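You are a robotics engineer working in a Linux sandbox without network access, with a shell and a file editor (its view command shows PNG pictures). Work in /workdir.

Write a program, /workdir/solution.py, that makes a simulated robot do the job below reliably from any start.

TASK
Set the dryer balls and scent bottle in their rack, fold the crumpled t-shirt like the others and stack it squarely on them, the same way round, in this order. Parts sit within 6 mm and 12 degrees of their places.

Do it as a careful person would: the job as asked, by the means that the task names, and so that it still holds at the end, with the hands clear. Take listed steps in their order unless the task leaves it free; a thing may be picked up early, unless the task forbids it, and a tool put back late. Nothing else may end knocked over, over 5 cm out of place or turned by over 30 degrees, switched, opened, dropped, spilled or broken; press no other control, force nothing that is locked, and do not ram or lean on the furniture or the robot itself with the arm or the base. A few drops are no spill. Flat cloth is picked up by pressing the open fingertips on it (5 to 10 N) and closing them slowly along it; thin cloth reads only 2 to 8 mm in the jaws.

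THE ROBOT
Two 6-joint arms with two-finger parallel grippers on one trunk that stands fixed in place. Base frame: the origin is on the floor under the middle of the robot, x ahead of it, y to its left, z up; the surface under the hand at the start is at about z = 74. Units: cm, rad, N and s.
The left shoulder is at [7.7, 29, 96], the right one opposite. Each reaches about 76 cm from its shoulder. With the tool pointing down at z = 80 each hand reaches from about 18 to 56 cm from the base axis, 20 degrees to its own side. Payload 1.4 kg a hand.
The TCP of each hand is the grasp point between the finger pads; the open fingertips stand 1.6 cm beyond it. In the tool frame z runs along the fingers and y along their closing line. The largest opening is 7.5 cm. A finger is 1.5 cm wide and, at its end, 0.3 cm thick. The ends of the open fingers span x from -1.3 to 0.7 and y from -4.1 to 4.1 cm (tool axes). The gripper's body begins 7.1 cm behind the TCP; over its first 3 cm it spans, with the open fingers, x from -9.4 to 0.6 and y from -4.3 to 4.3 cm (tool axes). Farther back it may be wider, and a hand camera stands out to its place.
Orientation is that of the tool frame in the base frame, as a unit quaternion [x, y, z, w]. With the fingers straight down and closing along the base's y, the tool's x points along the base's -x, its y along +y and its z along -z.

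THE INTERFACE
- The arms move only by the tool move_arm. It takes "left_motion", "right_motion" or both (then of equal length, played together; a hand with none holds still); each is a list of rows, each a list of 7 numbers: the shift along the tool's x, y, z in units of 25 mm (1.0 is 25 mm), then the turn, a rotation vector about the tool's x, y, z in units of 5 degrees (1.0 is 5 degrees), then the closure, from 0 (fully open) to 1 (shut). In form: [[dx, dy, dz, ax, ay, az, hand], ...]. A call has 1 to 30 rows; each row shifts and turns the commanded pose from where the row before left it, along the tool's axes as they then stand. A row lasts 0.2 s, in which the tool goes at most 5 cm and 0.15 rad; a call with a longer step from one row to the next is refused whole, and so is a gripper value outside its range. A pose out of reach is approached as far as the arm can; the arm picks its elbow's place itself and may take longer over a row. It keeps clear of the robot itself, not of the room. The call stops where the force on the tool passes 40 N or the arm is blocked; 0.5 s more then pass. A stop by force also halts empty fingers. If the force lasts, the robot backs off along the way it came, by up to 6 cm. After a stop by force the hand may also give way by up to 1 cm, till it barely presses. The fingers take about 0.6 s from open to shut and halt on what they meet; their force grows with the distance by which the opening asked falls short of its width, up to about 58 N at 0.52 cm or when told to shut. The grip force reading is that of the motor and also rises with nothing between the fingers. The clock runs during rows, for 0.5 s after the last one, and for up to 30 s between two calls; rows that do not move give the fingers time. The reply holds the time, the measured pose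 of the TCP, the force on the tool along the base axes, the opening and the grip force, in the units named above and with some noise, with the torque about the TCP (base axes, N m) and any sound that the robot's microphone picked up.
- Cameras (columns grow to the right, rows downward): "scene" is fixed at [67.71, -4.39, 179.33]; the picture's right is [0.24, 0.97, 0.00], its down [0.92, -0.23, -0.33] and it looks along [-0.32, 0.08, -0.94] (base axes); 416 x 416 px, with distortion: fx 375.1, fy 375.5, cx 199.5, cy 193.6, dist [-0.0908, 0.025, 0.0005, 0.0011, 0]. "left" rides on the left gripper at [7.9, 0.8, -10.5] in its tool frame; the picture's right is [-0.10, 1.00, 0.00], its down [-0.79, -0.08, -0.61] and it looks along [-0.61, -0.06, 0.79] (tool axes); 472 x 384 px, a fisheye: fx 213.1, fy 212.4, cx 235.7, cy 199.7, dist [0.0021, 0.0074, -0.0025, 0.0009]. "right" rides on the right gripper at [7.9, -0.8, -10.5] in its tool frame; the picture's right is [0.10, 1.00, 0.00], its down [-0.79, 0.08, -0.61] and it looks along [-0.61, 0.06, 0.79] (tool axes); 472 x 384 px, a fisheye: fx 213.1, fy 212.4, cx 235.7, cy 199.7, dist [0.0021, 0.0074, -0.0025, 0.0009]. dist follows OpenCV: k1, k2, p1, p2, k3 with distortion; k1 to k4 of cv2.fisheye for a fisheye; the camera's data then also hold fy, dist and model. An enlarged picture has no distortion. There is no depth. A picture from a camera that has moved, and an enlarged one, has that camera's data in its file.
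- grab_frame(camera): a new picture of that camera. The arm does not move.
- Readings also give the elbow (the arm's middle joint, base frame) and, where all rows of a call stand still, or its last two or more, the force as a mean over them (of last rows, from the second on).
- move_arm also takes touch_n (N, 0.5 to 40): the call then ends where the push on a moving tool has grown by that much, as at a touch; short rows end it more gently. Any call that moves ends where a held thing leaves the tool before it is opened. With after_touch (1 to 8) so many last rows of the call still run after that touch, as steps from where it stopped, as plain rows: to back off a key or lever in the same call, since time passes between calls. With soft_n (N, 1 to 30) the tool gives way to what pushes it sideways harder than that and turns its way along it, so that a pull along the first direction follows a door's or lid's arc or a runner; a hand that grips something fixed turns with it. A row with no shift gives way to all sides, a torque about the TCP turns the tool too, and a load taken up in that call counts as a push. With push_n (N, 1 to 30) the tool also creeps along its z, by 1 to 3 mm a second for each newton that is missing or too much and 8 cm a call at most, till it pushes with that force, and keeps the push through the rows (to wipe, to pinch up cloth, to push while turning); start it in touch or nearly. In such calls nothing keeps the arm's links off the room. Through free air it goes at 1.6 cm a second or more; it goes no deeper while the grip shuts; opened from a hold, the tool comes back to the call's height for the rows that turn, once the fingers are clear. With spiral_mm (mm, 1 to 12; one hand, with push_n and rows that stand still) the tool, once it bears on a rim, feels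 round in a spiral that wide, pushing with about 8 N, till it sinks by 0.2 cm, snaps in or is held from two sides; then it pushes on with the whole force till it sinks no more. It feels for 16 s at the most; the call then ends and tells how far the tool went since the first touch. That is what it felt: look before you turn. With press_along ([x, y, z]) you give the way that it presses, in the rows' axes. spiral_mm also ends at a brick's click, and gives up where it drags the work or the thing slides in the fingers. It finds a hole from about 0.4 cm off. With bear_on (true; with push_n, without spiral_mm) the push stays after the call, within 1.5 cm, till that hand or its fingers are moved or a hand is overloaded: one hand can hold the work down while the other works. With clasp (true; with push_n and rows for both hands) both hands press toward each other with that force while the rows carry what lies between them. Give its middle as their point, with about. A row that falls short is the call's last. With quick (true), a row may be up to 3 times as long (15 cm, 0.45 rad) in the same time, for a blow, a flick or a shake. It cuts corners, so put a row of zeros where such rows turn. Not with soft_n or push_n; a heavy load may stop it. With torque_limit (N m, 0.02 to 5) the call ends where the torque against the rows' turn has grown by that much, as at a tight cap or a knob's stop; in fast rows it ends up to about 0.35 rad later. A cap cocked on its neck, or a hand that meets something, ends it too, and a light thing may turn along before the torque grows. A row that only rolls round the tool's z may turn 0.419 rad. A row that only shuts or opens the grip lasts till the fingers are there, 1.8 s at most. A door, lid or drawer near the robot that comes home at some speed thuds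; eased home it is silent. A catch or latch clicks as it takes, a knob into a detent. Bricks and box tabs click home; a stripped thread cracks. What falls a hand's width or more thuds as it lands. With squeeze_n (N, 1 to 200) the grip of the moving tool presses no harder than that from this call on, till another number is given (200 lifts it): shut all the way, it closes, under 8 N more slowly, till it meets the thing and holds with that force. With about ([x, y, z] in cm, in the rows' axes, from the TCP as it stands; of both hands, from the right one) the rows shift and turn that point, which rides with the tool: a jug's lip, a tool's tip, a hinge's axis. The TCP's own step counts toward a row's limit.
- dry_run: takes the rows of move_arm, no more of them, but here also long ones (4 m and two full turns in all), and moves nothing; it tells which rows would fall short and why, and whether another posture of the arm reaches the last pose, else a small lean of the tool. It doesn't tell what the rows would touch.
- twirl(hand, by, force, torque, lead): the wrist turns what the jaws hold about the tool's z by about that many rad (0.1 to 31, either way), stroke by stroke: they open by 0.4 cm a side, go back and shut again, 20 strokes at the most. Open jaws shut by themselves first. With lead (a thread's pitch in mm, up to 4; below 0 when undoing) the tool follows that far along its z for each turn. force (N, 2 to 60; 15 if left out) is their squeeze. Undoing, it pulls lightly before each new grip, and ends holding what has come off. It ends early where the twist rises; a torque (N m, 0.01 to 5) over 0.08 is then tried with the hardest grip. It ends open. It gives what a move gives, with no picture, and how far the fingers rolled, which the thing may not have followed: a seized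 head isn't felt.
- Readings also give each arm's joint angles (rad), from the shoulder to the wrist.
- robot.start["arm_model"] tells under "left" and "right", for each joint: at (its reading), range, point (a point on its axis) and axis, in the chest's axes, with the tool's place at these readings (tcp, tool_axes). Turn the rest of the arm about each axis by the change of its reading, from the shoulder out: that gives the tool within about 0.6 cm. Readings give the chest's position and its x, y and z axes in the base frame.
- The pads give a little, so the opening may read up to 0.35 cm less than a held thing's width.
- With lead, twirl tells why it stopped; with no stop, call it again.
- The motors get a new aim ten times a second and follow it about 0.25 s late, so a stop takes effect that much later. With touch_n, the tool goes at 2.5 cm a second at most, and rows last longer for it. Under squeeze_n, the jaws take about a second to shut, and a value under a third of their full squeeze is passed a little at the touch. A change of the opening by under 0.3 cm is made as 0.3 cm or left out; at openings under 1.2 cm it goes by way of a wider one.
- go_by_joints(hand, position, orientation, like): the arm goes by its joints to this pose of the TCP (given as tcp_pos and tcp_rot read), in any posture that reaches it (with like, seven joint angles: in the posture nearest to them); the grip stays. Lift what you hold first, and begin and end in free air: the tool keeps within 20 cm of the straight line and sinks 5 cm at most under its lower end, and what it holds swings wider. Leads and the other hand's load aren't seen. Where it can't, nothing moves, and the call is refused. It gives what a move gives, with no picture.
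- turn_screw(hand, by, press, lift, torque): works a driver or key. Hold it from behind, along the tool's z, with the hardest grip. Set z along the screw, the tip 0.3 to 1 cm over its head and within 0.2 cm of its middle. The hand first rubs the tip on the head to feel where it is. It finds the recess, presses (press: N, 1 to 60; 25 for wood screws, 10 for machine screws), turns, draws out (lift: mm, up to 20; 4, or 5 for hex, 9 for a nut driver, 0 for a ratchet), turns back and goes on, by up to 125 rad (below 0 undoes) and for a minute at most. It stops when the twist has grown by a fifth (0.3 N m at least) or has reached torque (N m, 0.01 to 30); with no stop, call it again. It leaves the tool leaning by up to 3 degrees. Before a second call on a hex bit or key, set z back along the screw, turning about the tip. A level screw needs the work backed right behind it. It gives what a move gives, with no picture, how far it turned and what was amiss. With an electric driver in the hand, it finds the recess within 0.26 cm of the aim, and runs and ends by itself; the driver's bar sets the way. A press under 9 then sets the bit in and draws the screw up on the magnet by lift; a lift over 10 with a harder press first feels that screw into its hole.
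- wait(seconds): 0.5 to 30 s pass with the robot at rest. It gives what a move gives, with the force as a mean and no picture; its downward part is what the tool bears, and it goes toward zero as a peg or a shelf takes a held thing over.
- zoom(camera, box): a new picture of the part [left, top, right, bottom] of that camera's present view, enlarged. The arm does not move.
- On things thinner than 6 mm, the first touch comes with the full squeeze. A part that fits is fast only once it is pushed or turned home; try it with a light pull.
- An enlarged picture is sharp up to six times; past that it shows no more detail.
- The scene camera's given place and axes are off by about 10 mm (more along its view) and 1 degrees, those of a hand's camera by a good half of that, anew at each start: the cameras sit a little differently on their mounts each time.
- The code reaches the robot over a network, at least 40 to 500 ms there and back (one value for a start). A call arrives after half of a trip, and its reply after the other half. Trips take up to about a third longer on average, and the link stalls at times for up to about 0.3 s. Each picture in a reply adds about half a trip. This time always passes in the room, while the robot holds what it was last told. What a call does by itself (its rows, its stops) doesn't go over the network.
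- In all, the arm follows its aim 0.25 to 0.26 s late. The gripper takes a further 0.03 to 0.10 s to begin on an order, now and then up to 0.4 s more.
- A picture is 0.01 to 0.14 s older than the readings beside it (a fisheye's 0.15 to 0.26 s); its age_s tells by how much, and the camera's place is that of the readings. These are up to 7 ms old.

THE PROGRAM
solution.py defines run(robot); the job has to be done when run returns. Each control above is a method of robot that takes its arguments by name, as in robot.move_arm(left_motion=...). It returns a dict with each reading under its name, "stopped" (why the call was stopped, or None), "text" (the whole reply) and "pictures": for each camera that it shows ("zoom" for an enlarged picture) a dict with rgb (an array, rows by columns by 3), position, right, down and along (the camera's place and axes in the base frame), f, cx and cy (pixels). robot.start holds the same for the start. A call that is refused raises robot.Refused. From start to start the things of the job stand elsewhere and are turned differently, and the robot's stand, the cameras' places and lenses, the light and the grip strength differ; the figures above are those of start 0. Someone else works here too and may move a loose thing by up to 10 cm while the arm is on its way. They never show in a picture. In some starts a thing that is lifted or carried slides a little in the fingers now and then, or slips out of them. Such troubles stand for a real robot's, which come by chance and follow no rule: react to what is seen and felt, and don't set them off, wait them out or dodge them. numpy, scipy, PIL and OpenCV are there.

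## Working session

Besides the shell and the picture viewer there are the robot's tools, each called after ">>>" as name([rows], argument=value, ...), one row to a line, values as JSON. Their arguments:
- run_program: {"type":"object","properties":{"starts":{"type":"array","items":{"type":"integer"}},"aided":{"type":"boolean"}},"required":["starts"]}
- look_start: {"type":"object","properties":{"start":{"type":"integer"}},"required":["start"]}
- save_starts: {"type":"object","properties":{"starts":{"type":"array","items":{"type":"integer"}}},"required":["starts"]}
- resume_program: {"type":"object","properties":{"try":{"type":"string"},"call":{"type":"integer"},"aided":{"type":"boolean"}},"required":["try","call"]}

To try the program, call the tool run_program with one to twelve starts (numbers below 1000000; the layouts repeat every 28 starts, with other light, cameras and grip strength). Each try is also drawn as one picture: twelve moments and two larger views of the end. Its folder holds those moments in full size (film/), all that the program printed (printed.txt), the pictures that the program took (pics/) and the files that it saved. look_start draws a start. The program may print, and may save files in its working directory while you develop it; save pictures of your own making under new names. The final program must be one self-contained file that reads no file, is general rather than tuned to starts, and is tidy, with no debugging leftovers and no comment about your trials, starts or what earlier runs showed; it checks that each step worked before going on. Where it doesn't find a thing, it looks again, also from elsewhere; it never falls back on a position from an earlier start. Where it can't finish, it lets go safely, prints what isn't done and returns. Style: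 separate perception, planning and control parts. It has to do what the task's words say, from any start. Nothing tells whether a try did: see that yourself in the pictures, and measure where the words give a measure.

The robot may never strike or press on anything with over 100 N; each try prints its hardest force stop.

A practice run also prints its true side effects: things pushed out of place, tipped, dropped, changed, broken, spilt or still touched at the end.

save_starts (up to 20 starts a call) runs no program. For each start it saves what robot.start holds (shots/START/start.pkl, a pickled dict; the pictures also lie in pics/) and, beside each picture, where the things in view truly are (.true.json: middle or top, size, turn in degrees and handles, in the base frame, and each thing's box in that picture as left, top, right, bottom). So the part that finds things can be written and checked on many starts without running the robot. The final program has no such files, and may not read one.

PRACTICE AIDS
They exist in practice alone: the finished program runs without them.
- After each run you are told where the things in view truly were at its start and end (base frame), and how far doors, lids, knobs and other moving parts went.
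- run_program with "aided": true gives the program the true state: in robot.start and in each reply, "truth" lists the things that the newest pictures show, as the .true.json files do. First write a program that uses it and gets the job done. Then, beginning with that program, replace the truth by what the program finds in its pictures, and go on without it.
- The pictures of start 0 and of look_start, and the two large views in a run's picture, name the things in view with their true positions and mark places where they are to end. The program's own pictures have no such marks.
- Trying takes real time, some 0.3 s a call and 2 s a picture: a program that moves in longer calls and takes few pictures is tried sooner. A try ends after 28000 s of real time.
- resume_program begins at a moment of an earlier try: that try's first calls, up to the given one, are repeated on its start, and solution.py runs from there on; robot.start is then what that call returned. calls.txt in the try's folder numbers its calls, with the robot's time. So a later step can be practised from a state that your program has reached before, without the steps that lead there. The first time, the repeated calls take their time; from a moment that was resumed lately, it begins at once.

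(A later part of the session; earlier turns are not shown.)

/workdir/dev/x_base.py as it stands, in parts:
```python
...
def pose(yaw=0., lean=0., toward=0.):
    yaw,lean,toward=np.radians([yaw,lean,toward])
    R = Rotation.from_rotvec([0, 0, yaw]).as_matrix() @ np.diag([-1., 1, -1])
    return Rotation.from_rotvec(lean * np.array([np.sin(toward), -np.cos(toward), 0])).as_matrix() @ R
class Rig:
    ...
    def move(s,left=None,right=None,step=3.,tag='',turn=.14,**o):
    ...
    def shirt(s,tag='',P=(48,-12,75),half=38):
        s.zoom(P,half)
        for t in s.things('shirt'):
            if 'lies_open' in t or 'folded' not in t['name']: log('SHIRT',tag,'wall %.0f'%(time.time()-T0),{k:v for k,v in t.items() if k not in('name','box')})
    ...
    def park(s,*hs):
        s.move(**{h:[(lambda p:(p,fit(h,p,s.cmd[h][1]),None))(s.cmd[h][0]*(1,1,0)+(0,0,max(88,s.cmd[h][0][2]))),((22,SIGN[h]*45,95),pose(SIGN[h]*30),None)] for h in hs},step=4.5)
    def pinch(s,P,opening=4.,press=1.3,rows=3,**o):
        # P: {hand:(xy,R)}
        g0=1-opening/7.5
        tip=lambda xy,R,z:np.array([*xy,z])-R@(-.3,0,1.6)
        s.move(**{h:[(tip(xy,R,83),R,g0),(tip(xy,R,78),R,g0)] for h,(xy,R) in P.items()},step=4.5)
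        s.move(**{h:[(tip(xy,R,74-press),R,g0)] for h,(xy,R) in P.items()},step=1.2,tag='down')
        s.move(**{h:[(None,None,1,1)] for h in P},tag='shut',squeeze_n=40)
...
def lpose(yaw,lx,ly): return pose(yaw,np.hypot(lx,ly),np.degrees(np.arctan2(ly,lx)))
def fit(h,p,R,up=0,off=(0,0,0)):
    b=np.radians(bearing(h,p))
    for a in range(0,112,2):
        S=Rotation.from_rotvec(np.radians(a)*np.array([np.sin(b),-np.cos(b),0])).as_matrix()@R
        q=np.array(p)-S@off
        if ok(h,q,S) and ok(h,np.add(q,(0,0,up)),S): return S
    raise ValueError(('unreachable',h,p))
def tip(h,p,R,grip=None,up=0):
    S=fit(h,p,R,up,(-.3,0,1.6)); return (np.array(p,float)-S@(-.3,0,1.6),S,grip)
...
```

View /workdir/view/a.png

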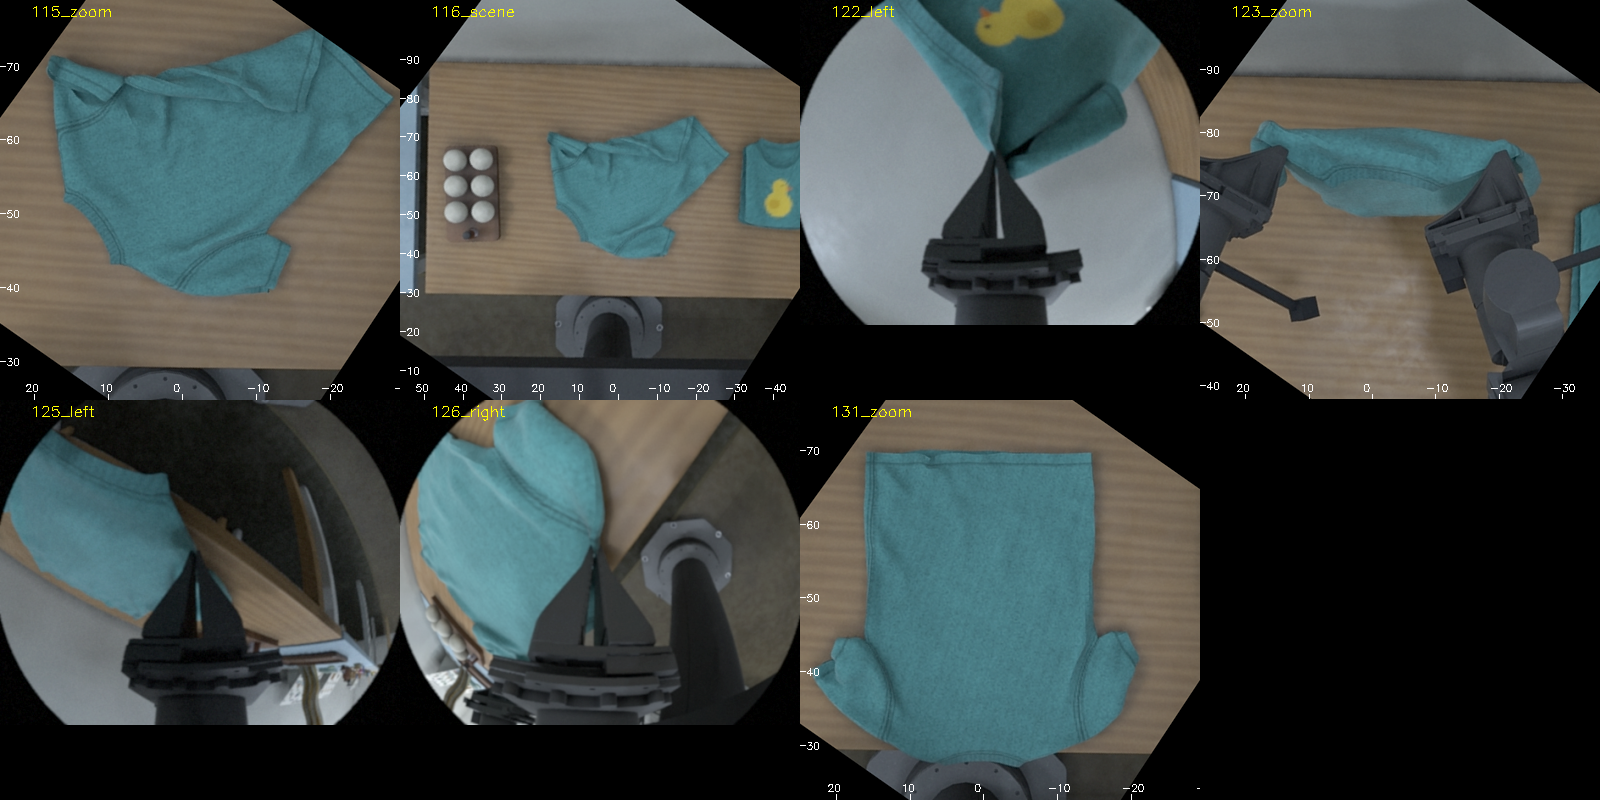

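```bash
cd /workdir/dev; ls -la; cat x_base.py
```

```text
total 60
drwxr-xr-x 2 agent agent 4096 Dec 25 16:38 .
drwxr-xr-x 9 agent agent 4096 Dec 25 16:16 ..
-rw-r--r-- 1 agent agent 1891 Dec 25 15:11 cam.py
-rw-r--r-- 1 agent agent 1253 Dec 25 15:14 kin.py
-rwxr-xr-x 1 agent agent  204 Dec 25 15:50 last.sh
-rw-r--r-- 1 agent agent 1669 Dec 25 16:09 lay.py
-rwxr-xr-x 1 agent agent   99 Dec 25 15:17 mk.sh
-rw-r--r-- 1 agent agent 1253 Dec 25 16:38 mock.py
-rw-r--r-- 1 agent agent 1424 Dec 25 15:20 show.py
-rw-r--r-- 1 agent agent 1115 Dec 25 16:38 x1.py
-rw-r--r-- 1 agent agent 2077 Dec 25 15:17 x_balls.py
-rw-r--r-- 1 agent agent 8289 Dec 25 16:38 x_base.py
-rw-r--r-- 1 agent agent  558 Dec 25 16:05 x_side.py
import numpy as np, cv2, time, pickle
from scipy.spatial.transform import Rotation
np.set_printoptions(precision=2,suppress=True,linewidth=200)
_log=open('log.txt','a')
T0=time.time()
def log(*a): print(*a,file=_log,flush=True)
SIGN = {'left': 1.0, 'right': -1.0}
LOW = np.array([-2.583, -1.536, 0.5, -1.536, 0.035, -2.059])
HIGH = np.array([3.019, 2.059, 3.054, 1.536, 3.107, 2.059])
def ik(side, p, R):
    s = SIGN[side]
    w = np.asarray(p, float) - R @ (4.4, 0, 16.63) - (6.0, 30.0 * s, 96.0)
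    yaw = np.arctan2(w[1], w[0])
    out = np.array([np.cos(yaw), np.sin(yaw), 0.0]); nrm = np.array([-out[1], out[0], 0.0])
    z = R[:, 2]
    pitch = np.arctan2(z @ out, z[2]) % (2 * np.pi)
    r = np.hypot(w[0], w[1]) - 2.0 - 7.4 * np.sin(pitch); h = w[2] - 7.4 * np.cos(pitch)
    c = (r * r + h * h - 26.4 ** 2 - 25.225 ** 2) / (2 * 26.4 * 25.225)
    if abs(c) >= 1: return None
    bend = np.arccos(c)
    q2 = np.arctan2(r, h) - np.arctan2(25.225 * np.sin(bend), 26.4 + 25.225 * c)
    q3 = bend + 0.2402
    y0 = nrm - (nrm @ z) * z
    roll = np.arctan2(y0 @ R[:, 0], y0 @ R[:, 1])
    return np.array([-s * yaw, q2, q3, pitch - q2 - q3, np.pi / 2 + s * np.arcsin(z @ nrm), -s * roll])
def ok(h,p,R):
    q=ik(h,p,R); return q is not None and (q>LOW+.06).all() and (q<HIGH-.06).all()
def bearing(h,p): return np.degrees(np.arctan2(p[1]-30*SIGN[h],p[0]-6))
def auto(h,p,yaw=None,up=0,least=0):
    b=bearing(h,p); yaw=b if yaw is None else yaw
    for lean in range(least,91,2):
        R=pose(yaw,lean,b)
        if ok(h,p,R) and ok(h,np.add(p,(0,0,up)),R): return R
    raise ValueError(('unreachable',h,p,yaw))
def project(p, P):
    P=np.asarray(P,float); d=P-np.asarray(p['position'])
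    x=d@np.asarray(p['right']); y=d@np.asarray(p['down']); z=d@np.asarray(p['along'])
    m=p.get('model'); k=p.get('dist')
    if m=='fisheye':
        r=np.hypot(x,y); t=np.arctan2(r,z); t2=t*t
        td=t*(1+t2*(k[0]+t2*(k[1]+t2*(k[2]+t2*k[3])))); s=td/np.maximum(r,1e-9)
        a,b=x*s,y*s
    else:
        a,b=x/z,y/z
        if k is not None:
            r2=a*a+b*b; g=1+r2*(k[0]+r2*(k[1]+r2*k[4]))
            a,b=a*g+2*k[2]*a*b+k[3]*(r2+2*a*a), b*g+k[2]*(r2+2*b*b)+2*k[3]*a*b
    return np.stack([p['f']*a+p['cx'], p.get('fy',p['f'])*b+p['cy']],-1)
def pose(yaw=0., lean=0., toward=0.):
    yaw,lean,toward=np.radians([yaw,lean,toward])
    R = Rotation.from_rotvec([0, 0, yaw]).as_matrix() @ np.diag([-1., 1, -1])
    return Rotation.from_rotvec(lean * np.array([np.sin(toward), -np.cos(toward), 0])).as_matrix() @ R
class Rig:
    def __init__(s,robot):
        s.robot=robot; s.r=robot.start if 'left_tcp_pos' in robot.start else robot.wait(seconds=.5); s.cmd={}; s.grip={}
        for h in ('left','right'):
            s.cmd[h]=s.read(h); s.grip[h]=0. if s.r[h+'_opening']>7.2 else (1. if s.r[h+'_grasp_force']>3 else 1-s.r[h+'_opening']/7.5)
        s.scene=robot.start['pictures'].get('scene') or robot.grab_frame(camera='scene')['pictures']['scene']
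    def read(s,h): return np.array(s.r[h+'_tcp_pos']),Rotation.from_quat(s.r[h+'_tcp_rot']).as_matrix()
    def move(s,left=None,right=None,step=3.,tag='',turn=.14,**o):
        # each: list of (p,R,grip[,n rows])
        W={h:w for h,w in (('left',left),('right',right)) if w}
        cur={h:(*s.cmd[h],s.grip[h]) for h in W}; rows={h:[] for h in W}
        for k in range(max(len(w) for w in W.values())):
            tg={}; n=1
            for h,w in W.items():
                t=w[k] if k<len(w) else (None,None,None)
                tg[h]=[c if v is None else v for c,v in zip(cur[h],t[:3])]; tg[h][0]=np.array(tg[h][0],float)
                n=max(n,int(np.ceil(np.linalg.norm(tg[h][0]-cur[h][0])/step)),int(np.ceil(Rotation.from_matrix(cur[h][1].T@tg[h][1]).magnitude()/turn)),t[3] if len(t)>3 else 1)
            for h in W:
                p,R,g=cur[h]; rv=Rotation.from_matrix(R.T@tg[h][1]).as_rotvec()/n; d=(tg[h][0]-p)/n
                for i in range(n):
                    rows[h].append([float(v) for v in (*(R.T@d/2.5),*(rv/np.radians(5)),round(min(1,max(0,g+(tg[h][2]-g)*(i+1)/n)),4))]); R=R@Rotation.from_rotvec(rv).as_matrix()
                cur[h]=tuple(tg[h])
        N=len(next(iter(rows.values())))
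        for a in range(0,N,30):
            s.r=s.robot.move_arm(**{h+'_motion':rows[h][a:a+30] for h in W},**o)
            notes={k:v for k,v in s.r.items() if isinstance(v,str) and k!='text' and 'allow' not in k}
            if s.r['stopped'] or any('reach' in k for k in notes): break
        for h in W:
            s.cmd[h]=cur[h][:2]; s.grip[h]=cur[h][2]
            p,R=s.read(h)
            log(tag,'t',s.r['time_s'],h,'at',p,'err',p-s.cmd[h][0],np.degrees(Rotation.from_matrix(R@s.cmd[h][1].T).as_rotvec()),'F',s.r[h+'_ft_force'],'open',s.r[h+'_opening'],s.r[h+'_grasp_force'],str(list(notes.values())[-1:])[:90] if notes else '')
            if notes or 'push_n' in o: s.cmd[h]=(p,R)
        return s.r
    def zoom(s,P,half):
        u,v=project(s.scene,P); h=half*s.scene['f']/np.linalg.norm(np.array(P)-s.scene['position'])
        h=min(h,207); u=np.clip(u,h,415-h); v=np.clip(v,h,415-h)
        r=s.robot.zoom(camera='scene',box=[int(u-h),int(v-h),int(u+h),int(v+h)]); s.r['truth']=r.get('truth',[]); return r['pictures']['zoom']
    def things(s,name): return [t for t in s.r['truth'] if name in t['name']]
    def shirt(s,tag='',P=(48,-12,75),half=38):
        s.zoom(P,half)
        for t in s.things('shirt'):
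            if 'lies_open' in t or 'folded' not in t['name']: log('SHIRT',tag,'wall %.0f'%(time.time()-T0),{k:v for k,v in t.items() if k not in('name','box')})
    def goto(s,h,p,R=None,grip=None,**o):
        R=auto(h,p) if R is None else R
        return s.move(**{h:[(p,R,grip)]},**o)
    def settle(s,h,p,n=1):
        for i in range(n):
            e=np.array(p)-s.read(h)[0]
            s.move(**{h:[(s.cmd[h][0]+e,None,None,1)]},tag='settle')
    def park(s,*hs):
        s.move(**{h:[(lambda p:(p,fit(h,p,s.cmd[h][1]),None))(s.cmd[h][0]*(1,1,0)+(0,0,max(88,s.cmd[h][0][2]))),((22,SIGN[h]*45,95),pose(SIGN[h]*30),None)] for h in hs},step=4.5)
    def pinch(s,P,opening=4.,press=1.3,rows=3,**o):
        # P: {hand:(xy,R)}
        g0=1-opening/7.5
        tip=lambda xy,R,z:np.array([*xy,z])-R@(-.3,0,1.6)
        s.move(**{h:[(tip(xy,R,83),R,g0),(tip(xy,R,78),R,g0)] for h,(xy,R) in P.items()},step=4.5)
        s.move(**{h:[(tip(xy,R,74-press),R,g0)] for h,(xy,R) in P.items()},step=1.2,tag='down')
        s.move(**{h:[(None,None,1,1)] for h in P},tag='shut',squeeze_n=40)
    def both(s,*P,step=4,**k):
        W=[[((x,y+sg*w/2,z),auto(h,(x,y+sg*w/2,z),**k),1) for h,sg in SIGN.items()] for x,y,w,z in P]
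        s.move(left=[w[0] for w in W],right=[w[1] for w in W],step=step)
    def top(s,h,xy,yaw=None,up=6): return xy,auto(h,(*xy,75),yaw,up=up)
    def duo(s,*P,step=4,w=23,**k):
        # (x,y,z,theta): centre and direction of the right->left hand line
        W=[]
        for x,y,z,th in P:
            d=np.array([np.cos(np.radians(th)),np.sin(np.radians(th)),0])*w/2
            W.append([(np.array([x,y,z])+sg*d,auto(h,np.array([x,y,z])+sg*d,**k),1) for h,sg in SIGN.items()])
        s.move(left=[w[0] for w in W],right=[w[1] for w in W],step=step)
def lpose(yaw,lx,ly): return pose(yaw,np.hypot(lx,ly),np.degrees(np.arctan2(ly,lx)))
def fit(h,p,R,up=0,off=(0,0,0)):
    b=np.radians(bearing(h,p))
    for a in range(0,112,2):
        S=Rotation.from_rotvec(np.radians(a)*np.array([np.sin(b),-np.cos(b),0])).as_matrix()@R
        q=np.array(p)-S@off
        if ok(h,q,S) and ok(h,np.add(q,(0,0,up)),S): return S
    raise ValueError(('unreachable',h,p))
def tip(h,p,R,grip=None,up=0):
    S=fit(h,p,R,up,(-.3,0,1.6)); return (np.array(p,float)-S@(-.3,0,1.6),S,grip)
def observer(h,eye,at):
    # hand pose that puts its camera at eye looking at 'at'
    s=SIGN[h]; eye=np.array(eye,float); d=np.array(at)-eye; d/=np.linalg.norm(d)
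    ca=np.array([-.61,-.06*s,.79]); ca/=np.linalg.norm(ca); best=None
    R0=Rotation.align_vectors([d],[ca])[0].as_matrix()
    for a in range(0,360,10):
        R=Rotation.from_rotvec(d*np.radians(a)).as_matrix()@R0; p=eye-R@(7.9,.8*s,-10.5)
        if ok(h,p,R) and p[2]>80:
            q=ik(h,p,R); c=abs(q[5])+abs(q[4]-1.57)
            if best is None or c<best[0]: best=(c,p,R)
    return best[1],best[2]
```

```bash
cd /workdir/dev; cat x_side.py x1.py x_balls.py cam.py show.py last.sh mk.sh mock.py lay.py
```

```text
def side(g,A,B,w=3.,lift=5.,yaw=0,zend=.4):
    g.pinch({h:g.top(h,A[h],yaw,up=4) for h in A},opening=w)
    W={}
    for h in A:
        a,b=np.array(A[h]),np.array(B[h]); L=np.linalg.norm(b-a); W[h]=[]
        for t in (.25,.5,.75,1):
            p=np.array([*(a+(b-a)*(1-np.cos(np.pi*t))/2),76.3+min(lift,L*.42)*np.sin(np.pi*t)+t*zend])
            W[h].append((p,auto(h,p,yaw),1))
    g.move(**W,step=2.,tag='fold')
    g.move(**{h:[(None,None,.7,1)] for h in A})
    g.move(**{h:[(g.cmd[h][0]+(0,0,7),auto(h,g.cmd[h][0]+(0,0,7),yaw),None)] for h in A})
def run(robot):
    g=Rig(robot)
    A={'left':(59.9,14.1),'right':(42,.7)}; Y={'left':0,'right':69}
    g.pinch({h:(A[h],fit(h,(*A[h],76),pose(Y[h]),7)) for h in A},opening=3.5,press=.8)
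    w=np.linalg.norm(np.subtract(A['left'],A['right']))+.3
    def duo(*P,step=4):
        W={h:[] for h in A}
        for x,y,z,th,lean in P:
            for h,s in SIGN.items():
                p=np.array([x+s*w/2*np.cos(np.radians(th)),y+s*w/2*np.sin(np.radians(th)),z])
                W[h].append(tip(h,p,lpose(Y[h]+(th-37)*.85,lean,0),1))
        g.move(**W,step=step)
    duo((51,6,85,45,0),(52,3,95,65,0),(53,0,105,80,0),(55,-3,113,90,0),(58,-3,117,90,0),(65,-3,117,90,0),(71,-3,116,90,0))
    robot.grab_frame(camera='left'); g.shirt('hang',(66,-3,100),25)
    duo((71,-3,112,90,0),(62,-3,100,90,0),(52,-3,90,90,20),(40,-3,80,90,25),(31.5,-3,75.5,90,25),step=3)
    robot.grab_frame(camera='left'); robot.grab_frame(camera='right')
    g.move(left=[(None,None,.6,1)],right=[(None,None,.6,1)])
    g.move(**{h:[(g.cmd[h][0]+(-3,0,5),None,None)] for h in A})
    g.park('left','right')
    g.shirt('free',(50,-2,75),28)
def aided_balls(g):
    robot=g.robot
    g.park('left','right'); T=robot.grab_frame(camera='scene')['truth']
    rack=[t for t in T if 'rack' in t['name']][0]; a=np.radians(rack['yaw'])
    ex,ey=np.array([np.cos(a),np.sin(a)]),np.array([-np.sin(a),np.cos(a)])
    c=np.array(rack['centre'][:2])
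    holes=[c+ex*u+ey*v for v in (-8.8,-2.1,4.6) for u in (-3.4,3.4)]
    balls=[np.array(t['centre']) for t in T if 'dryer' in t['name']]
    bottle=[np.array(t['centre']) for t in T if 'bottle' in t['name']][0]
    def carry(h,p,q,name,yaw=None,rel=.2,zg=77.3,dz=0):
        p=np.array([*p[:2],zg]); R=auto(h,p,up=10); q=np.array([*q[:2],zg+dz])
        g.move(**{h:[(p+(0,0,10),R,0),(p+(0,0,4),R,0)]},step=4.5); g.settle(h,p+(0,0,4))
        g.move(**{h:[(g.cmd[h][0]-(0,0,4),R,0)]})
        g.move(**{h:[(None,None,1)]},squeeze_n=15)
        R2=auto(h,q,yaw,up=10)
        g.move(**{h:[(p+(0,0,10),R,1),(q+(0,0,10),R2,1),(q+(0,0,3),R2,1)]},step=4.)
        r=robot.grab_frame(camera=h); P=g.read(h)[0]
        t=min((t for t in r['truth'] if name in t['name']),key=lambda t:np.linalg.norm(t['centre']-P)); log('held',t,t['centre']-P)
        d=np.array([*(q[:2]-t['centre'][:2]),0])
        g.move(**{h:[(g.cmd[h][0]+d,None,1),(g.cmd[h][0]+d-(0,0,4),None,1)]},step=1)
        g.move(**{h:[(None,None,rel,3),(g.cmd[h][0]+(0,0,10),None,rel)]})
    dist=lambda p:np.hypot(p[0]-6,p[1]-30)
    balls.sort(key=dist); holes.sort(key=lambda p:-dist(p)); spot=balls[0].copy()
    for b,hole in zip(balls,holes):
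        if dist(b)>59 and b[1]<0:
            g.park('left'); carry('right',b,(42,3),'dryer'); g.park('right'); b=np.array([42,3,76.6])
        be=bearing('left',hole); yaw=be+((rack['yaw']+45-be+45)%90-45)
        carry('left',b,hole,'dryer',yaw,dz=.8)
    b=bottle
    if dist(b)>50:
        g.park('left'); carry('right',b,(36,5),'bottle',zg=78,rel=.3); g.park('right'); b=np.array([36,5,76.6])
    carry('left',b,c+ey*10.2,'bottle',rack['yaw']+90+180*round((bearing('left',c)-rack['yaw']-90)/180),zg=78,dz=.3,rel=.5)
    g.park('left'); robot.grab_frame(camera='scene')
import numpy as np, cv2, pickle, json
def project(p, P):
    P=np.asarray(P,float); d=P-np.asarray(p['position'])
    x=d@np.asarray(p['right']); y=d@np.asarray(p['down']); z=d@np.asarray(p['along'])
    m=p.get('model'); k=p.get('dist')
    if m=='fisheye':
        r=np.hypot(x,y); t=np.arctan2(r,z); t2=t*t
        td=t*(1+t2*(k[0]+t2*(k[1]+t2*(k[2]+t2*k[3])))); s=td/np.maximum(r,1e-9)
        a,b=x*s,y*s
    else:
        z=np.maximum(z,1e-3)
        a,b=x/z,y/z
        if k is not None:
            r2=a*a+b*b; g=1+r2*(k[0]+r2*(k[1]+r2*k[4]))
            a,b=a*g+2*k[2]*a*b+k[3]*(r2+2*a*a), b*g+k[2]*(r2+2*b*b)+2*k[3]*a*b
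    return np.stack([p['f']*a+p['cx'], p.get('fy',p['f'])*b+p['cy']],-1)
def top(p, z=74., xr=(15,95), yr=(-85,65), s=4):
    # image: up = +x, left = +y
    xs=xr[1]-(np.arange(int((xr[1]-xr[0])*s))+.5)/s
    ys=yr[1]-(np.arange(int((yr[1]-yr[0])*s))+.5)/s
    X,Y=np.meshgrid(xs,ys,indexing='ij')
    uv=project(p,np.stack([X,Y,np.full_like(X,z)],-1)).astype(np.float32)
    return cv2.remap(p['rgb'],uv[...,0],uv[...,1],cv2.INTER_CUBIC)
def load(i): return pickle.load(open(f'/workdir/shots/{i}/start.pkl','rb'))
def truth(i):
    out={}
    for c in ('scene','left','right'):
        for t in json.load(open(f'/workdir/shots/{i}/pics/000_{c}.true.json'))['things']:
            out[(t['name'],tuple(t['centre']))]=t
    return list(out.values())
def loadpic(path):
    p=json.load(open(path.replace('.png','.json'))); p['rgb']=cv2.imread(path)[...,::-1].copy(); return p
def grid(ims,n):
    h=max(i.shape[0] for i in ims); w=max(i.shape[1] for i in ims)
    ims=[np.pad(i,((0,h-i.shape[0]),(0,w-i.shape[1]),(0,0))) for i in ims]
    while len(ims)%n: ims.append(np.zeros_like(ims[0]))
    return np.vstack([np.hstack(ims[k:k+n]) for k in range(0,len(ims),n)])
def save(name,im): cv2.imwrite('/workdir/view/'+name+'.png',np.ascontiguousarray(im[...,::-1]))
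import sys,glob,os
from cam import *
run=sorted(glob.glob('/workdir/runs/*'))[-1] if len(sys.argv)<2 or sys.argv[1]=='-' else glob.glob('/workdir/runs/'+sys.argv[1]+'*')[0]
fs=sorted(glob.glob(run+'/pics/*.png'),key=lambda f:int(os.path.basename(f).split('_')[0]))
if len(sys.argv)>2:
    a,b=map(int,sys.argv[2].split(':')); fs=[f for f in fs if a<=int(os.path.basename(f).split('_')[0])<=b]
ims=[]
for f in fs:
    p=loadpic(f); n=os.path.basename(f)[:-4]
    if '000' in n[:3]: continue
    if p['position'][2]>150:
        uv=np.array([[208,208]]); d=np.array(p['along'])+np.array(p['right'])*(208-p['cx'])/p['f']+np.array(p['down'])*(208-p['cy'])/p['f']
        t=(74.3-p['position'][2])/d[2]; c=np.array(p['position'])+t*d; h=208*t/p['f']*.95
        im=top(p,74.3,(c[0]-h,c[0]+h),(c[1]-h,c[1]+h),200/h)[:400,:400].copy(); s=200/h
        st=10 if h>20 else 5
        for x in range(-100,100,st):
            v=int((c[0]+h-x)*s); u=int((c[1]+h-x)*s)
            cv2.line(im,(0,v),(5,v),(255,255,255)); cv2.putText(im,str(x),(6,v+4),0,.33,(255,255,255))
            cv2.line(im,(u,394),(u,400),(255,255,255)); cv2.putText(im,str(x),(u-9,391),0,.33,(255,255,255))
    else: im=cv2.resize(p['rgb'],None,fx=400/472,fy=400/472,interpolation=cv2.INTER_AREA)
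    im=(255*(im/255.)**.8).astype(np.uint8)
    cv2.putText(im,n,(30,16),0,.5,(255,255,0),1); ims.append(im)
save('a',grid(ims,min(len(ims),4))); print(run,len(ims))
#!/bin/bash
cd /workdir; date; R=$(ls -d runs/* | tail -1); cut -c1-${W:-330} $R/log.txt | sed 's/\] \[[^]]*\] F /] F /; s/.corners.: .*.top_z/top_z/' ; tail -1 $R/calls.txt; cd dev; python3 show.py - $1
#!/bin/bash
cd /workdir/dev; cat "$@" > ../solution.py; python3 -m py_compile ../solution.py; date
import sys,os,numpy as np
os.chdir('/tmp'); sys.path.insert(0,'/workdir'); sys.path.insert(0,'/workdir/dev')
import cam, solution as S
from scipy.spatial.transform import Rotation
class Fake:
    def __init__(s):
        s.start=cam.load(14); s.p={h:((22,S.SIGN[h]*45,95),S.pose(S.SIGN[h]*30)) for h in S.SIGN}; s.start.update(s.r()); s.n=0
    def r(s):
        d=dict(stopped=None,time_s=0,truth=[],pictures={'zoom':None,'scene':None,'left':None,'right':None})
        for h,(p,R) in s.p.items(): d.update({h+'_tcp_pos':list(p),h+'_tcp_rot':Rotation.from_matrix(R).as_quat(),h+'_opening':3,h+'_grasp_force':0,h+'_ft_force':[0,0,0]})
        if not hasattr(s,'n'): d.pop('pictures')
        return d
    def move_arm(s,**k):
        s.n+=1
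        for h in S.SIGN:
            for i,row in enumerate(k.get(h+'_motion',[])):
                p,R=s.p[h]; p=p+R@np.array(row[:3])*2.5; R=R@Rotation.from_rotvec(np.radians(5)*np.array(row[3:6])).as_matrix(); s.p[h]=(p,R)
                q=S.ik(h,p,R)
                if q is None or (q<S.LOW).any() or (q>S.HIGH).any(): print('BAD call',s.n,h,'row',i,p,q)
        return s.r()
    def __getattr__(s,n):
        if n=='n': raise AttributeError
        return lambda **k:s.r()
S.run(Fake()); print('mock ok')
from cam import *
X0=[25,28,25,31,18,25,25,20,20,13,26,20,30,25,29,29,31,19,15,20,15,29,15,19,15,20,26,15]
PILE=[(54,-53,0),(52,-48,8),(43,-55,-22),(59,-51,-15),(49,-41,20),(46,-73,-25),(50,-63,8),(39,-48,16),(48,-47,0),(36.5,-42,-4),(50,-50,18),(52,-45,2),(48,-53,8),(47,-59,15),(60,-43,-3),(55,-55,-5),(55,-54,12),(47,-38,-31),(38,-62,25),(43.5,-48,25),(42,-51,-20),(58,-38,0),(42,-37,-15),(51,-43,2),(43,-42,20),(46,-49,0),(50,-40,-5),(44,-53,8)]
def rect(c,s,a):
    a=np.radians(a); R=np.array([[np.cos(a),-np.sin(a)],[np.sin(a),np.cos(a)]])
    return np.array(c[:2])+np.array([[-1,-1],[1,-1],[1,1],[-1,1]])*np.array(s[:2])/2@R.T
RACK=[[t for t in truth(i) if 'rack' in t['name']][0] for i in range(28)]
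if __name__=='__main__':
    ims=[]; s=1.9
    px=lambda P:np.round(np.stack([(58-np.asarray(P)[...,1])*s,(95-np.asarray(P)[...,0])*s],-1)).astype(np.int32)
    for i in range(28):
        im=np.full((int(95*s),int(146*s),3),255,np.uint8)
        cv2.rectangle(im,tuple(px((X0[i]+60,58))),tuple(px((X0[i],-88))),(230,210,170),-1)
        r=RACK[i]; cv2.fillPoly(im,[px(rect(r['centre'],r['size'],r['yaw']))],(100,50,20))
        cv2.fillPoly(im,[px(rect(PILE[i],(22.9,18.9),PILE[i][2]))],(20,130,130))
        for t in truth(i):
            if 'lies_open' in t: cv2.circle(im,tuple(px(t['centre'][:2])),int(10*s),(20,160,160),1)
        for sg,c in((1,(255,0,0)),(-1,(0,0,255))): cv2.circle(im,tuple(px((6,30*sg))),int(66*s),c,1); cv2.circle(im,tuple(px((6,30*sg))),3,c,-1)
        cv2.line(im,tuple(px((0,0))),tuple(px((95,0))),(150,150,150))
        cv2.putText(im,str(i),(4,14),0,.5,(0,0,0)); im[:,-1]=0; im[-1]=0; ims.append(im)
    save('a',grid(ims,6))
```

View /workdir/view/a.png

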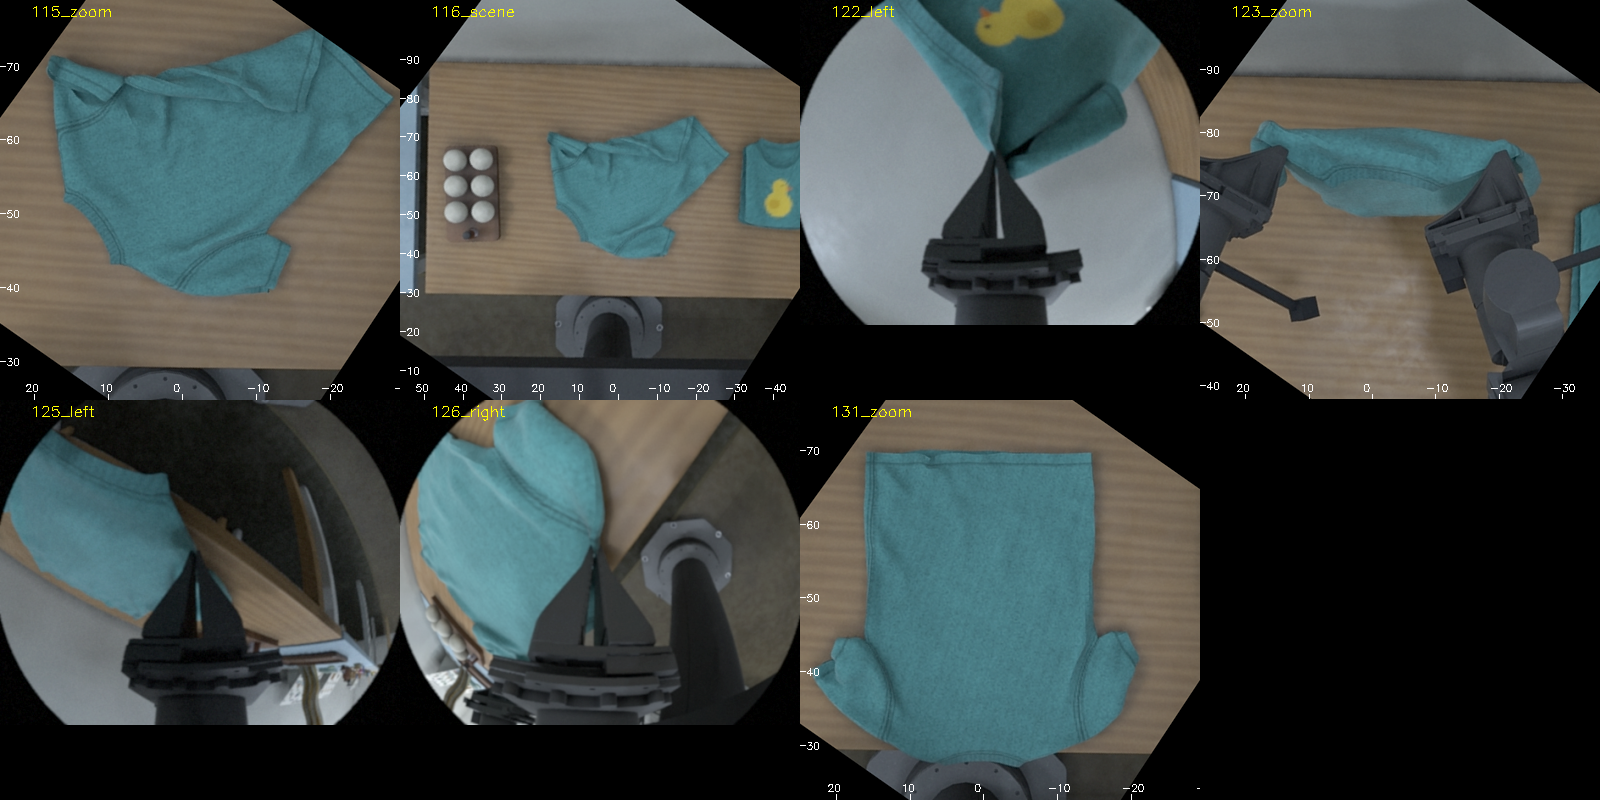

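```bash
cd /workdir; cat runs/027_start14/log.txt | cut -c1-900 | tail -5; ls runs runs/027_start14 runs/027_start14/pics; cat shots/14/pics/000_scene.true.json | head -c 3500
```

```text
 t 204.9 left at [27.    7.93 82.02] err [-0.63 -0.19  0.16] [-0.35  0.33 -0.24] F [2.9, -1.8, -1.5] open 3.02 0.1 
 t 204.9 right at [ 27.93 -14.45  81.38] err [-0.    0.15 -0.62] [ 0.36  0.28 -0.08] F [2.8, 1.3, -1.9] open 3.02 0.1 
 t 210.0 left at [21.53 44.59 95.24] err [-0.47 -0.41  0.24] [-0.21 -0.53 -0.09] F [-1.4, -2.3, -1.0] open 3.02 0.0 
 t 210.0 right at [ 21.37 -44.86  94.8 ] err [-0.63  0.14 -0.2 ] [-0.69  0.07  0.45] F [0.1, 1.1, 0.1] open 3.02 0.0 
SHIRT free wall 77 {'centre': [48.3, -2.1, 74.5], 'corners': [[35.7, -20.9, 74.4], [70.8, -16.5, 75.5], [70.4, 13.8, 75.3], [35.1, 16.3, 74.5]], 'top_z': 76.7, 'own_corners': [[70.4, 12.8, 74.6], [70.7, -16.4, 74.4], [40.6, -19.4, 74.1], [40.0, 20.3, 74.5]], 'lies_open': 0.93, 'neck': [28.6, -2.5, 73.2]}
runs:
003_start11
004_start0
005_start14
006_start14
007_start14
008_start14
009_start14
010_start14
011_start14
012_start14
013_start14
014_start14
015_start14
016_start14
017_start14
018_start14
019_start14
020_start14
021_start0
021_start11
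021_start14
021_start8
022_start14
023_start14
024_start14
025_start14
026_start14
027_start14

runs/027_start14:
calls.txt
film
film.png
log.txt
pics
printed.txt
solution.py

runs/027_start14/pics:
115_zoom.json
115_zoom.png
116_scene.json
116_scene.png
122_left.json
122_left.png
123_zoom.json
123_zoom.png
125_left.json
125_left.png
126_right.json
126_right.png
131_zoom.json
131_zoom.png
{"time_s": 0.0, "things": [{"name": "wooden ball rack", "centre": [55.9, 34.9, 74.9], "size": [13.2, 24.4, 1.8], "yaw": 93.0, "tilt": 0, "foot_top_z": [74.0, 75.8], "box": [266, 93, 360, 193]}, {"name": "wool dryer ball", "centre": [47.6, 3.8, 76.6], "size": [5.2, 5.0, 5.2], "yaw": -4.0, "tilt": 0, "foot_top_z": [74.0, 79.2], "box": [187, 172, 208, 193]}, {"name": "wool dryer ball", "centre": [67.3, 3.4, 76.6], "size": [5.2, 5.0, 5.2], "yaw": -174.0, "tilt": 0, "foot_top_z": [74.0, 79.2], "box": [229, 236, 250, 258]}, {"name": "wool dryer ball", "centre": [53.1, 21.6, 76.6], "size": [5.2, 5.0, 5.2], "yaw": 3.0, "tilt": 0, "foot_top_z": [74.0, 79.2], "box": [255, 150, 277, 172]}, {"name": "wool dryer ball", "centre": [41.5, 19.9, 76.6], "size": [5.2, 5.0, 5.2], "yaw": 33.0, "tilt": 0, "foot_top_z": [74.0, 79.2], "box": [226, 117, 246, 139]}, {"name": "wool dryer ball", "centre": [43.2, -5.8, 76.6], "size": [5.2, 5.0, 5.2], "yaw": 35.0, "tilt": 0, "foot_top_z": [74.0, 79.2], "box": [146, 178, 167, 199]}, {"name": "wool dryer ball", "centre": [35.1, -21.6, 76.6], "size": [5.2, 5.0, 5.2], "yaw": -111.0, "tilt": 0, "foot_top_z": [74.0, 79.2], "box": [78, 186, 99, 207]}, {"name": "scent bottle", "centre": [42.5, -15.3, 77.2], "size": [2.4, 2.4, 6.4], "yaw": 22.0, "tilt": 0, "foot_top_z": [74.0, 80.4], "box": [118, 203, 131, 213]}, {"name": "teal t-shirt", "centre": [57.2, -14.0, 76.2], "corners":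 [[57.5, -23.6, 75.7], [67.8, -10.9, 75.0], [51.6, -2.4, 74.5], [46.1, -15.8, 75.5]], "top_z": 80.5, "own_corners": [[52.1, -16.4, 74.3], [57.6, -13.4, 74.2], [60.4, -20.2, 74.1], [52.8, -2.5, 74.1]], "lies_open": 0.22, "neck": [61.7, -10.5, 74.2], "box": [118, 209, 198, 291]}]}
```

```bash
cd /workdir/dev; cp x1.py x_lay2.py; cat > x1.py <<'EOF'
def arc(g,A,B,Y,lift=4.5,zend=1.2,opening=3.5,press=.8,lean=None,rel=.65):
    lean=lean or {h:(0,0) for h in A}
    g.pinch({h:(A[h],fit(h,(*A[h],74-press),pose(Y[h]),10,(-.3,0,1.6))) for h in A},opening=opening,press=press)
    W={}
    for h in A:
        a,b=np.array(A[h]),np.array(B[h]); L=np.linalg.norm(b-a); W[h]=[]
        for t in (.2,.4,.6,.8,1):
            p=np.array([*(a+(b-a)*(1-np.cos(np.pi*t))/2),74.6+min(lift,L*.42)*np.sin(np.pi*t)+t*zend])
            W[h].append(tip(h,p,lpose(Y[h],lean[h][0]*t,lean[h][1]*t),1))
    g.move(**W,step=2.,tag='fold')
    g.move(**{h:[(None,None,rel,1)] for h in A})
    g.move(**{h:[(g.cmd[h][0]-g.cmd[h][1][:,2]*3+(0,0,4),None,None)] for h in A})
def run(robot):
    g=Rig(robot)
    arc(g,{'left':(66.5,12.8),'right':(66.5,-15.8)},{'left':(66.5,3.4),'right':(66.5,-6.4)},{'left':-10,'right':10})
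    g.park('left','right'); g.shirt('hem',(50,-2,75),26)
    arc(g,{'left':(38.5,17.5)},{'left':(38.5,-1)},{'left':0},lift=7)
    g.park('left'); g.shirt('l',(50,-2,75),26)
    arc(g,{'right':(39.5,-20)},{'right':(39.5,-2.4)},{'right':0},lift=7,zend=2)
    g.park('right'); g.shirt('r',(50,-2,75),26)
EOF
./mk.sh x_base.py x1.py; python3 mock.py
```

```text
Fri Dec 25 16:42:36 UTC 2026
mock ok
```

>>> resume_program(try="027_start14", call=102, aided=true)

```text
start 14: the program ran to its end; ended at 261 s after 25 calls; force stops 0; side effects: none; picture: runs/028_start14/film.png
truly, at the start (base frame, cm): wooden ball rack middle [55.9, 34.9, 74.9], turned 93.0 degrees; wool dryer ball middle [47.6, 3.8, 76.6], turned -4.0 degrees; wool dryer ball middle [67.3, 3.4, 76.6], turned -174.0 degrees; wool dryer ball middle [53.1, 21.6, 76.6], turned 3.0 degrees; wool dryer ball middle [41.5, 19.9, 76.6], turned 33.0 degrees; wool dryer ball middle [43.2, -5.8, 76.6], turned 35.0 degrees; wool dryer ball middle [35.1, -21.6, 76.6], turned -111.0 degrees; scent bottle middle [42.5, -15.3, 77.2], turned 22.0 degrees; teal t-shirt middle [57.2, -14.0, 76.2], its own corners (two of the hem, then the upper outer ends) [[52.1, -16.4, 74.3], [57.6, -13.4, 74.2], [60.4, -20.2, 74.1], [52.8, -2.5, 74.1]], the middle of its top edge [61.7, -10.5, 74.2], 22% lying open
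truly, at the end (base frame, cm): wooden ball rack middle [55.9, 34.9, 74.9], turned 93.0 degrees; wool dryer ball middle [57.7, 38.3, 77.5], turned 80.0 degrees; wool dryer ball middle [51.5, 31.4, 77.5], turned -178.0 degrees; wool dryer ball middle [64.5, 32.0, 77.6], turned -44.0 degrees; wool dryer ball middle [64.1, 38.6, 77.5], turned 93.0 degrees; wool dryer ball middle [57.9, 31.6, 77.5], turned 28.0 degrees; wool dryer ball middle [51.2, 38.1, 77.5], turned 0.0 degrees; scent bottle middle [45.8, 34.3, 77.7], turned 94.0 degrees; teal t-shirt middle [49.1, -0.9, 74.8], its own corners (two of the hem, then the upper outer ends) [[69.7, 4.0, 74.6], [68.9, -5.1, 75.1], [40.6, -3.4, 76.1], [40.3, 1.7, 76.8]], the middle of its top edge [29.2, -2.2, 74.1], 56% lying open; folded teal t-shirt middle [59.9, -42.9, 77.1], turned -93.0 degrees; folded teal t-shirt middle [59.8, -42.9, 75.0], turned -96.0 degrees; wooden tray middle [50.0, 73.0, 75.1], turned -90.0 degrees
```

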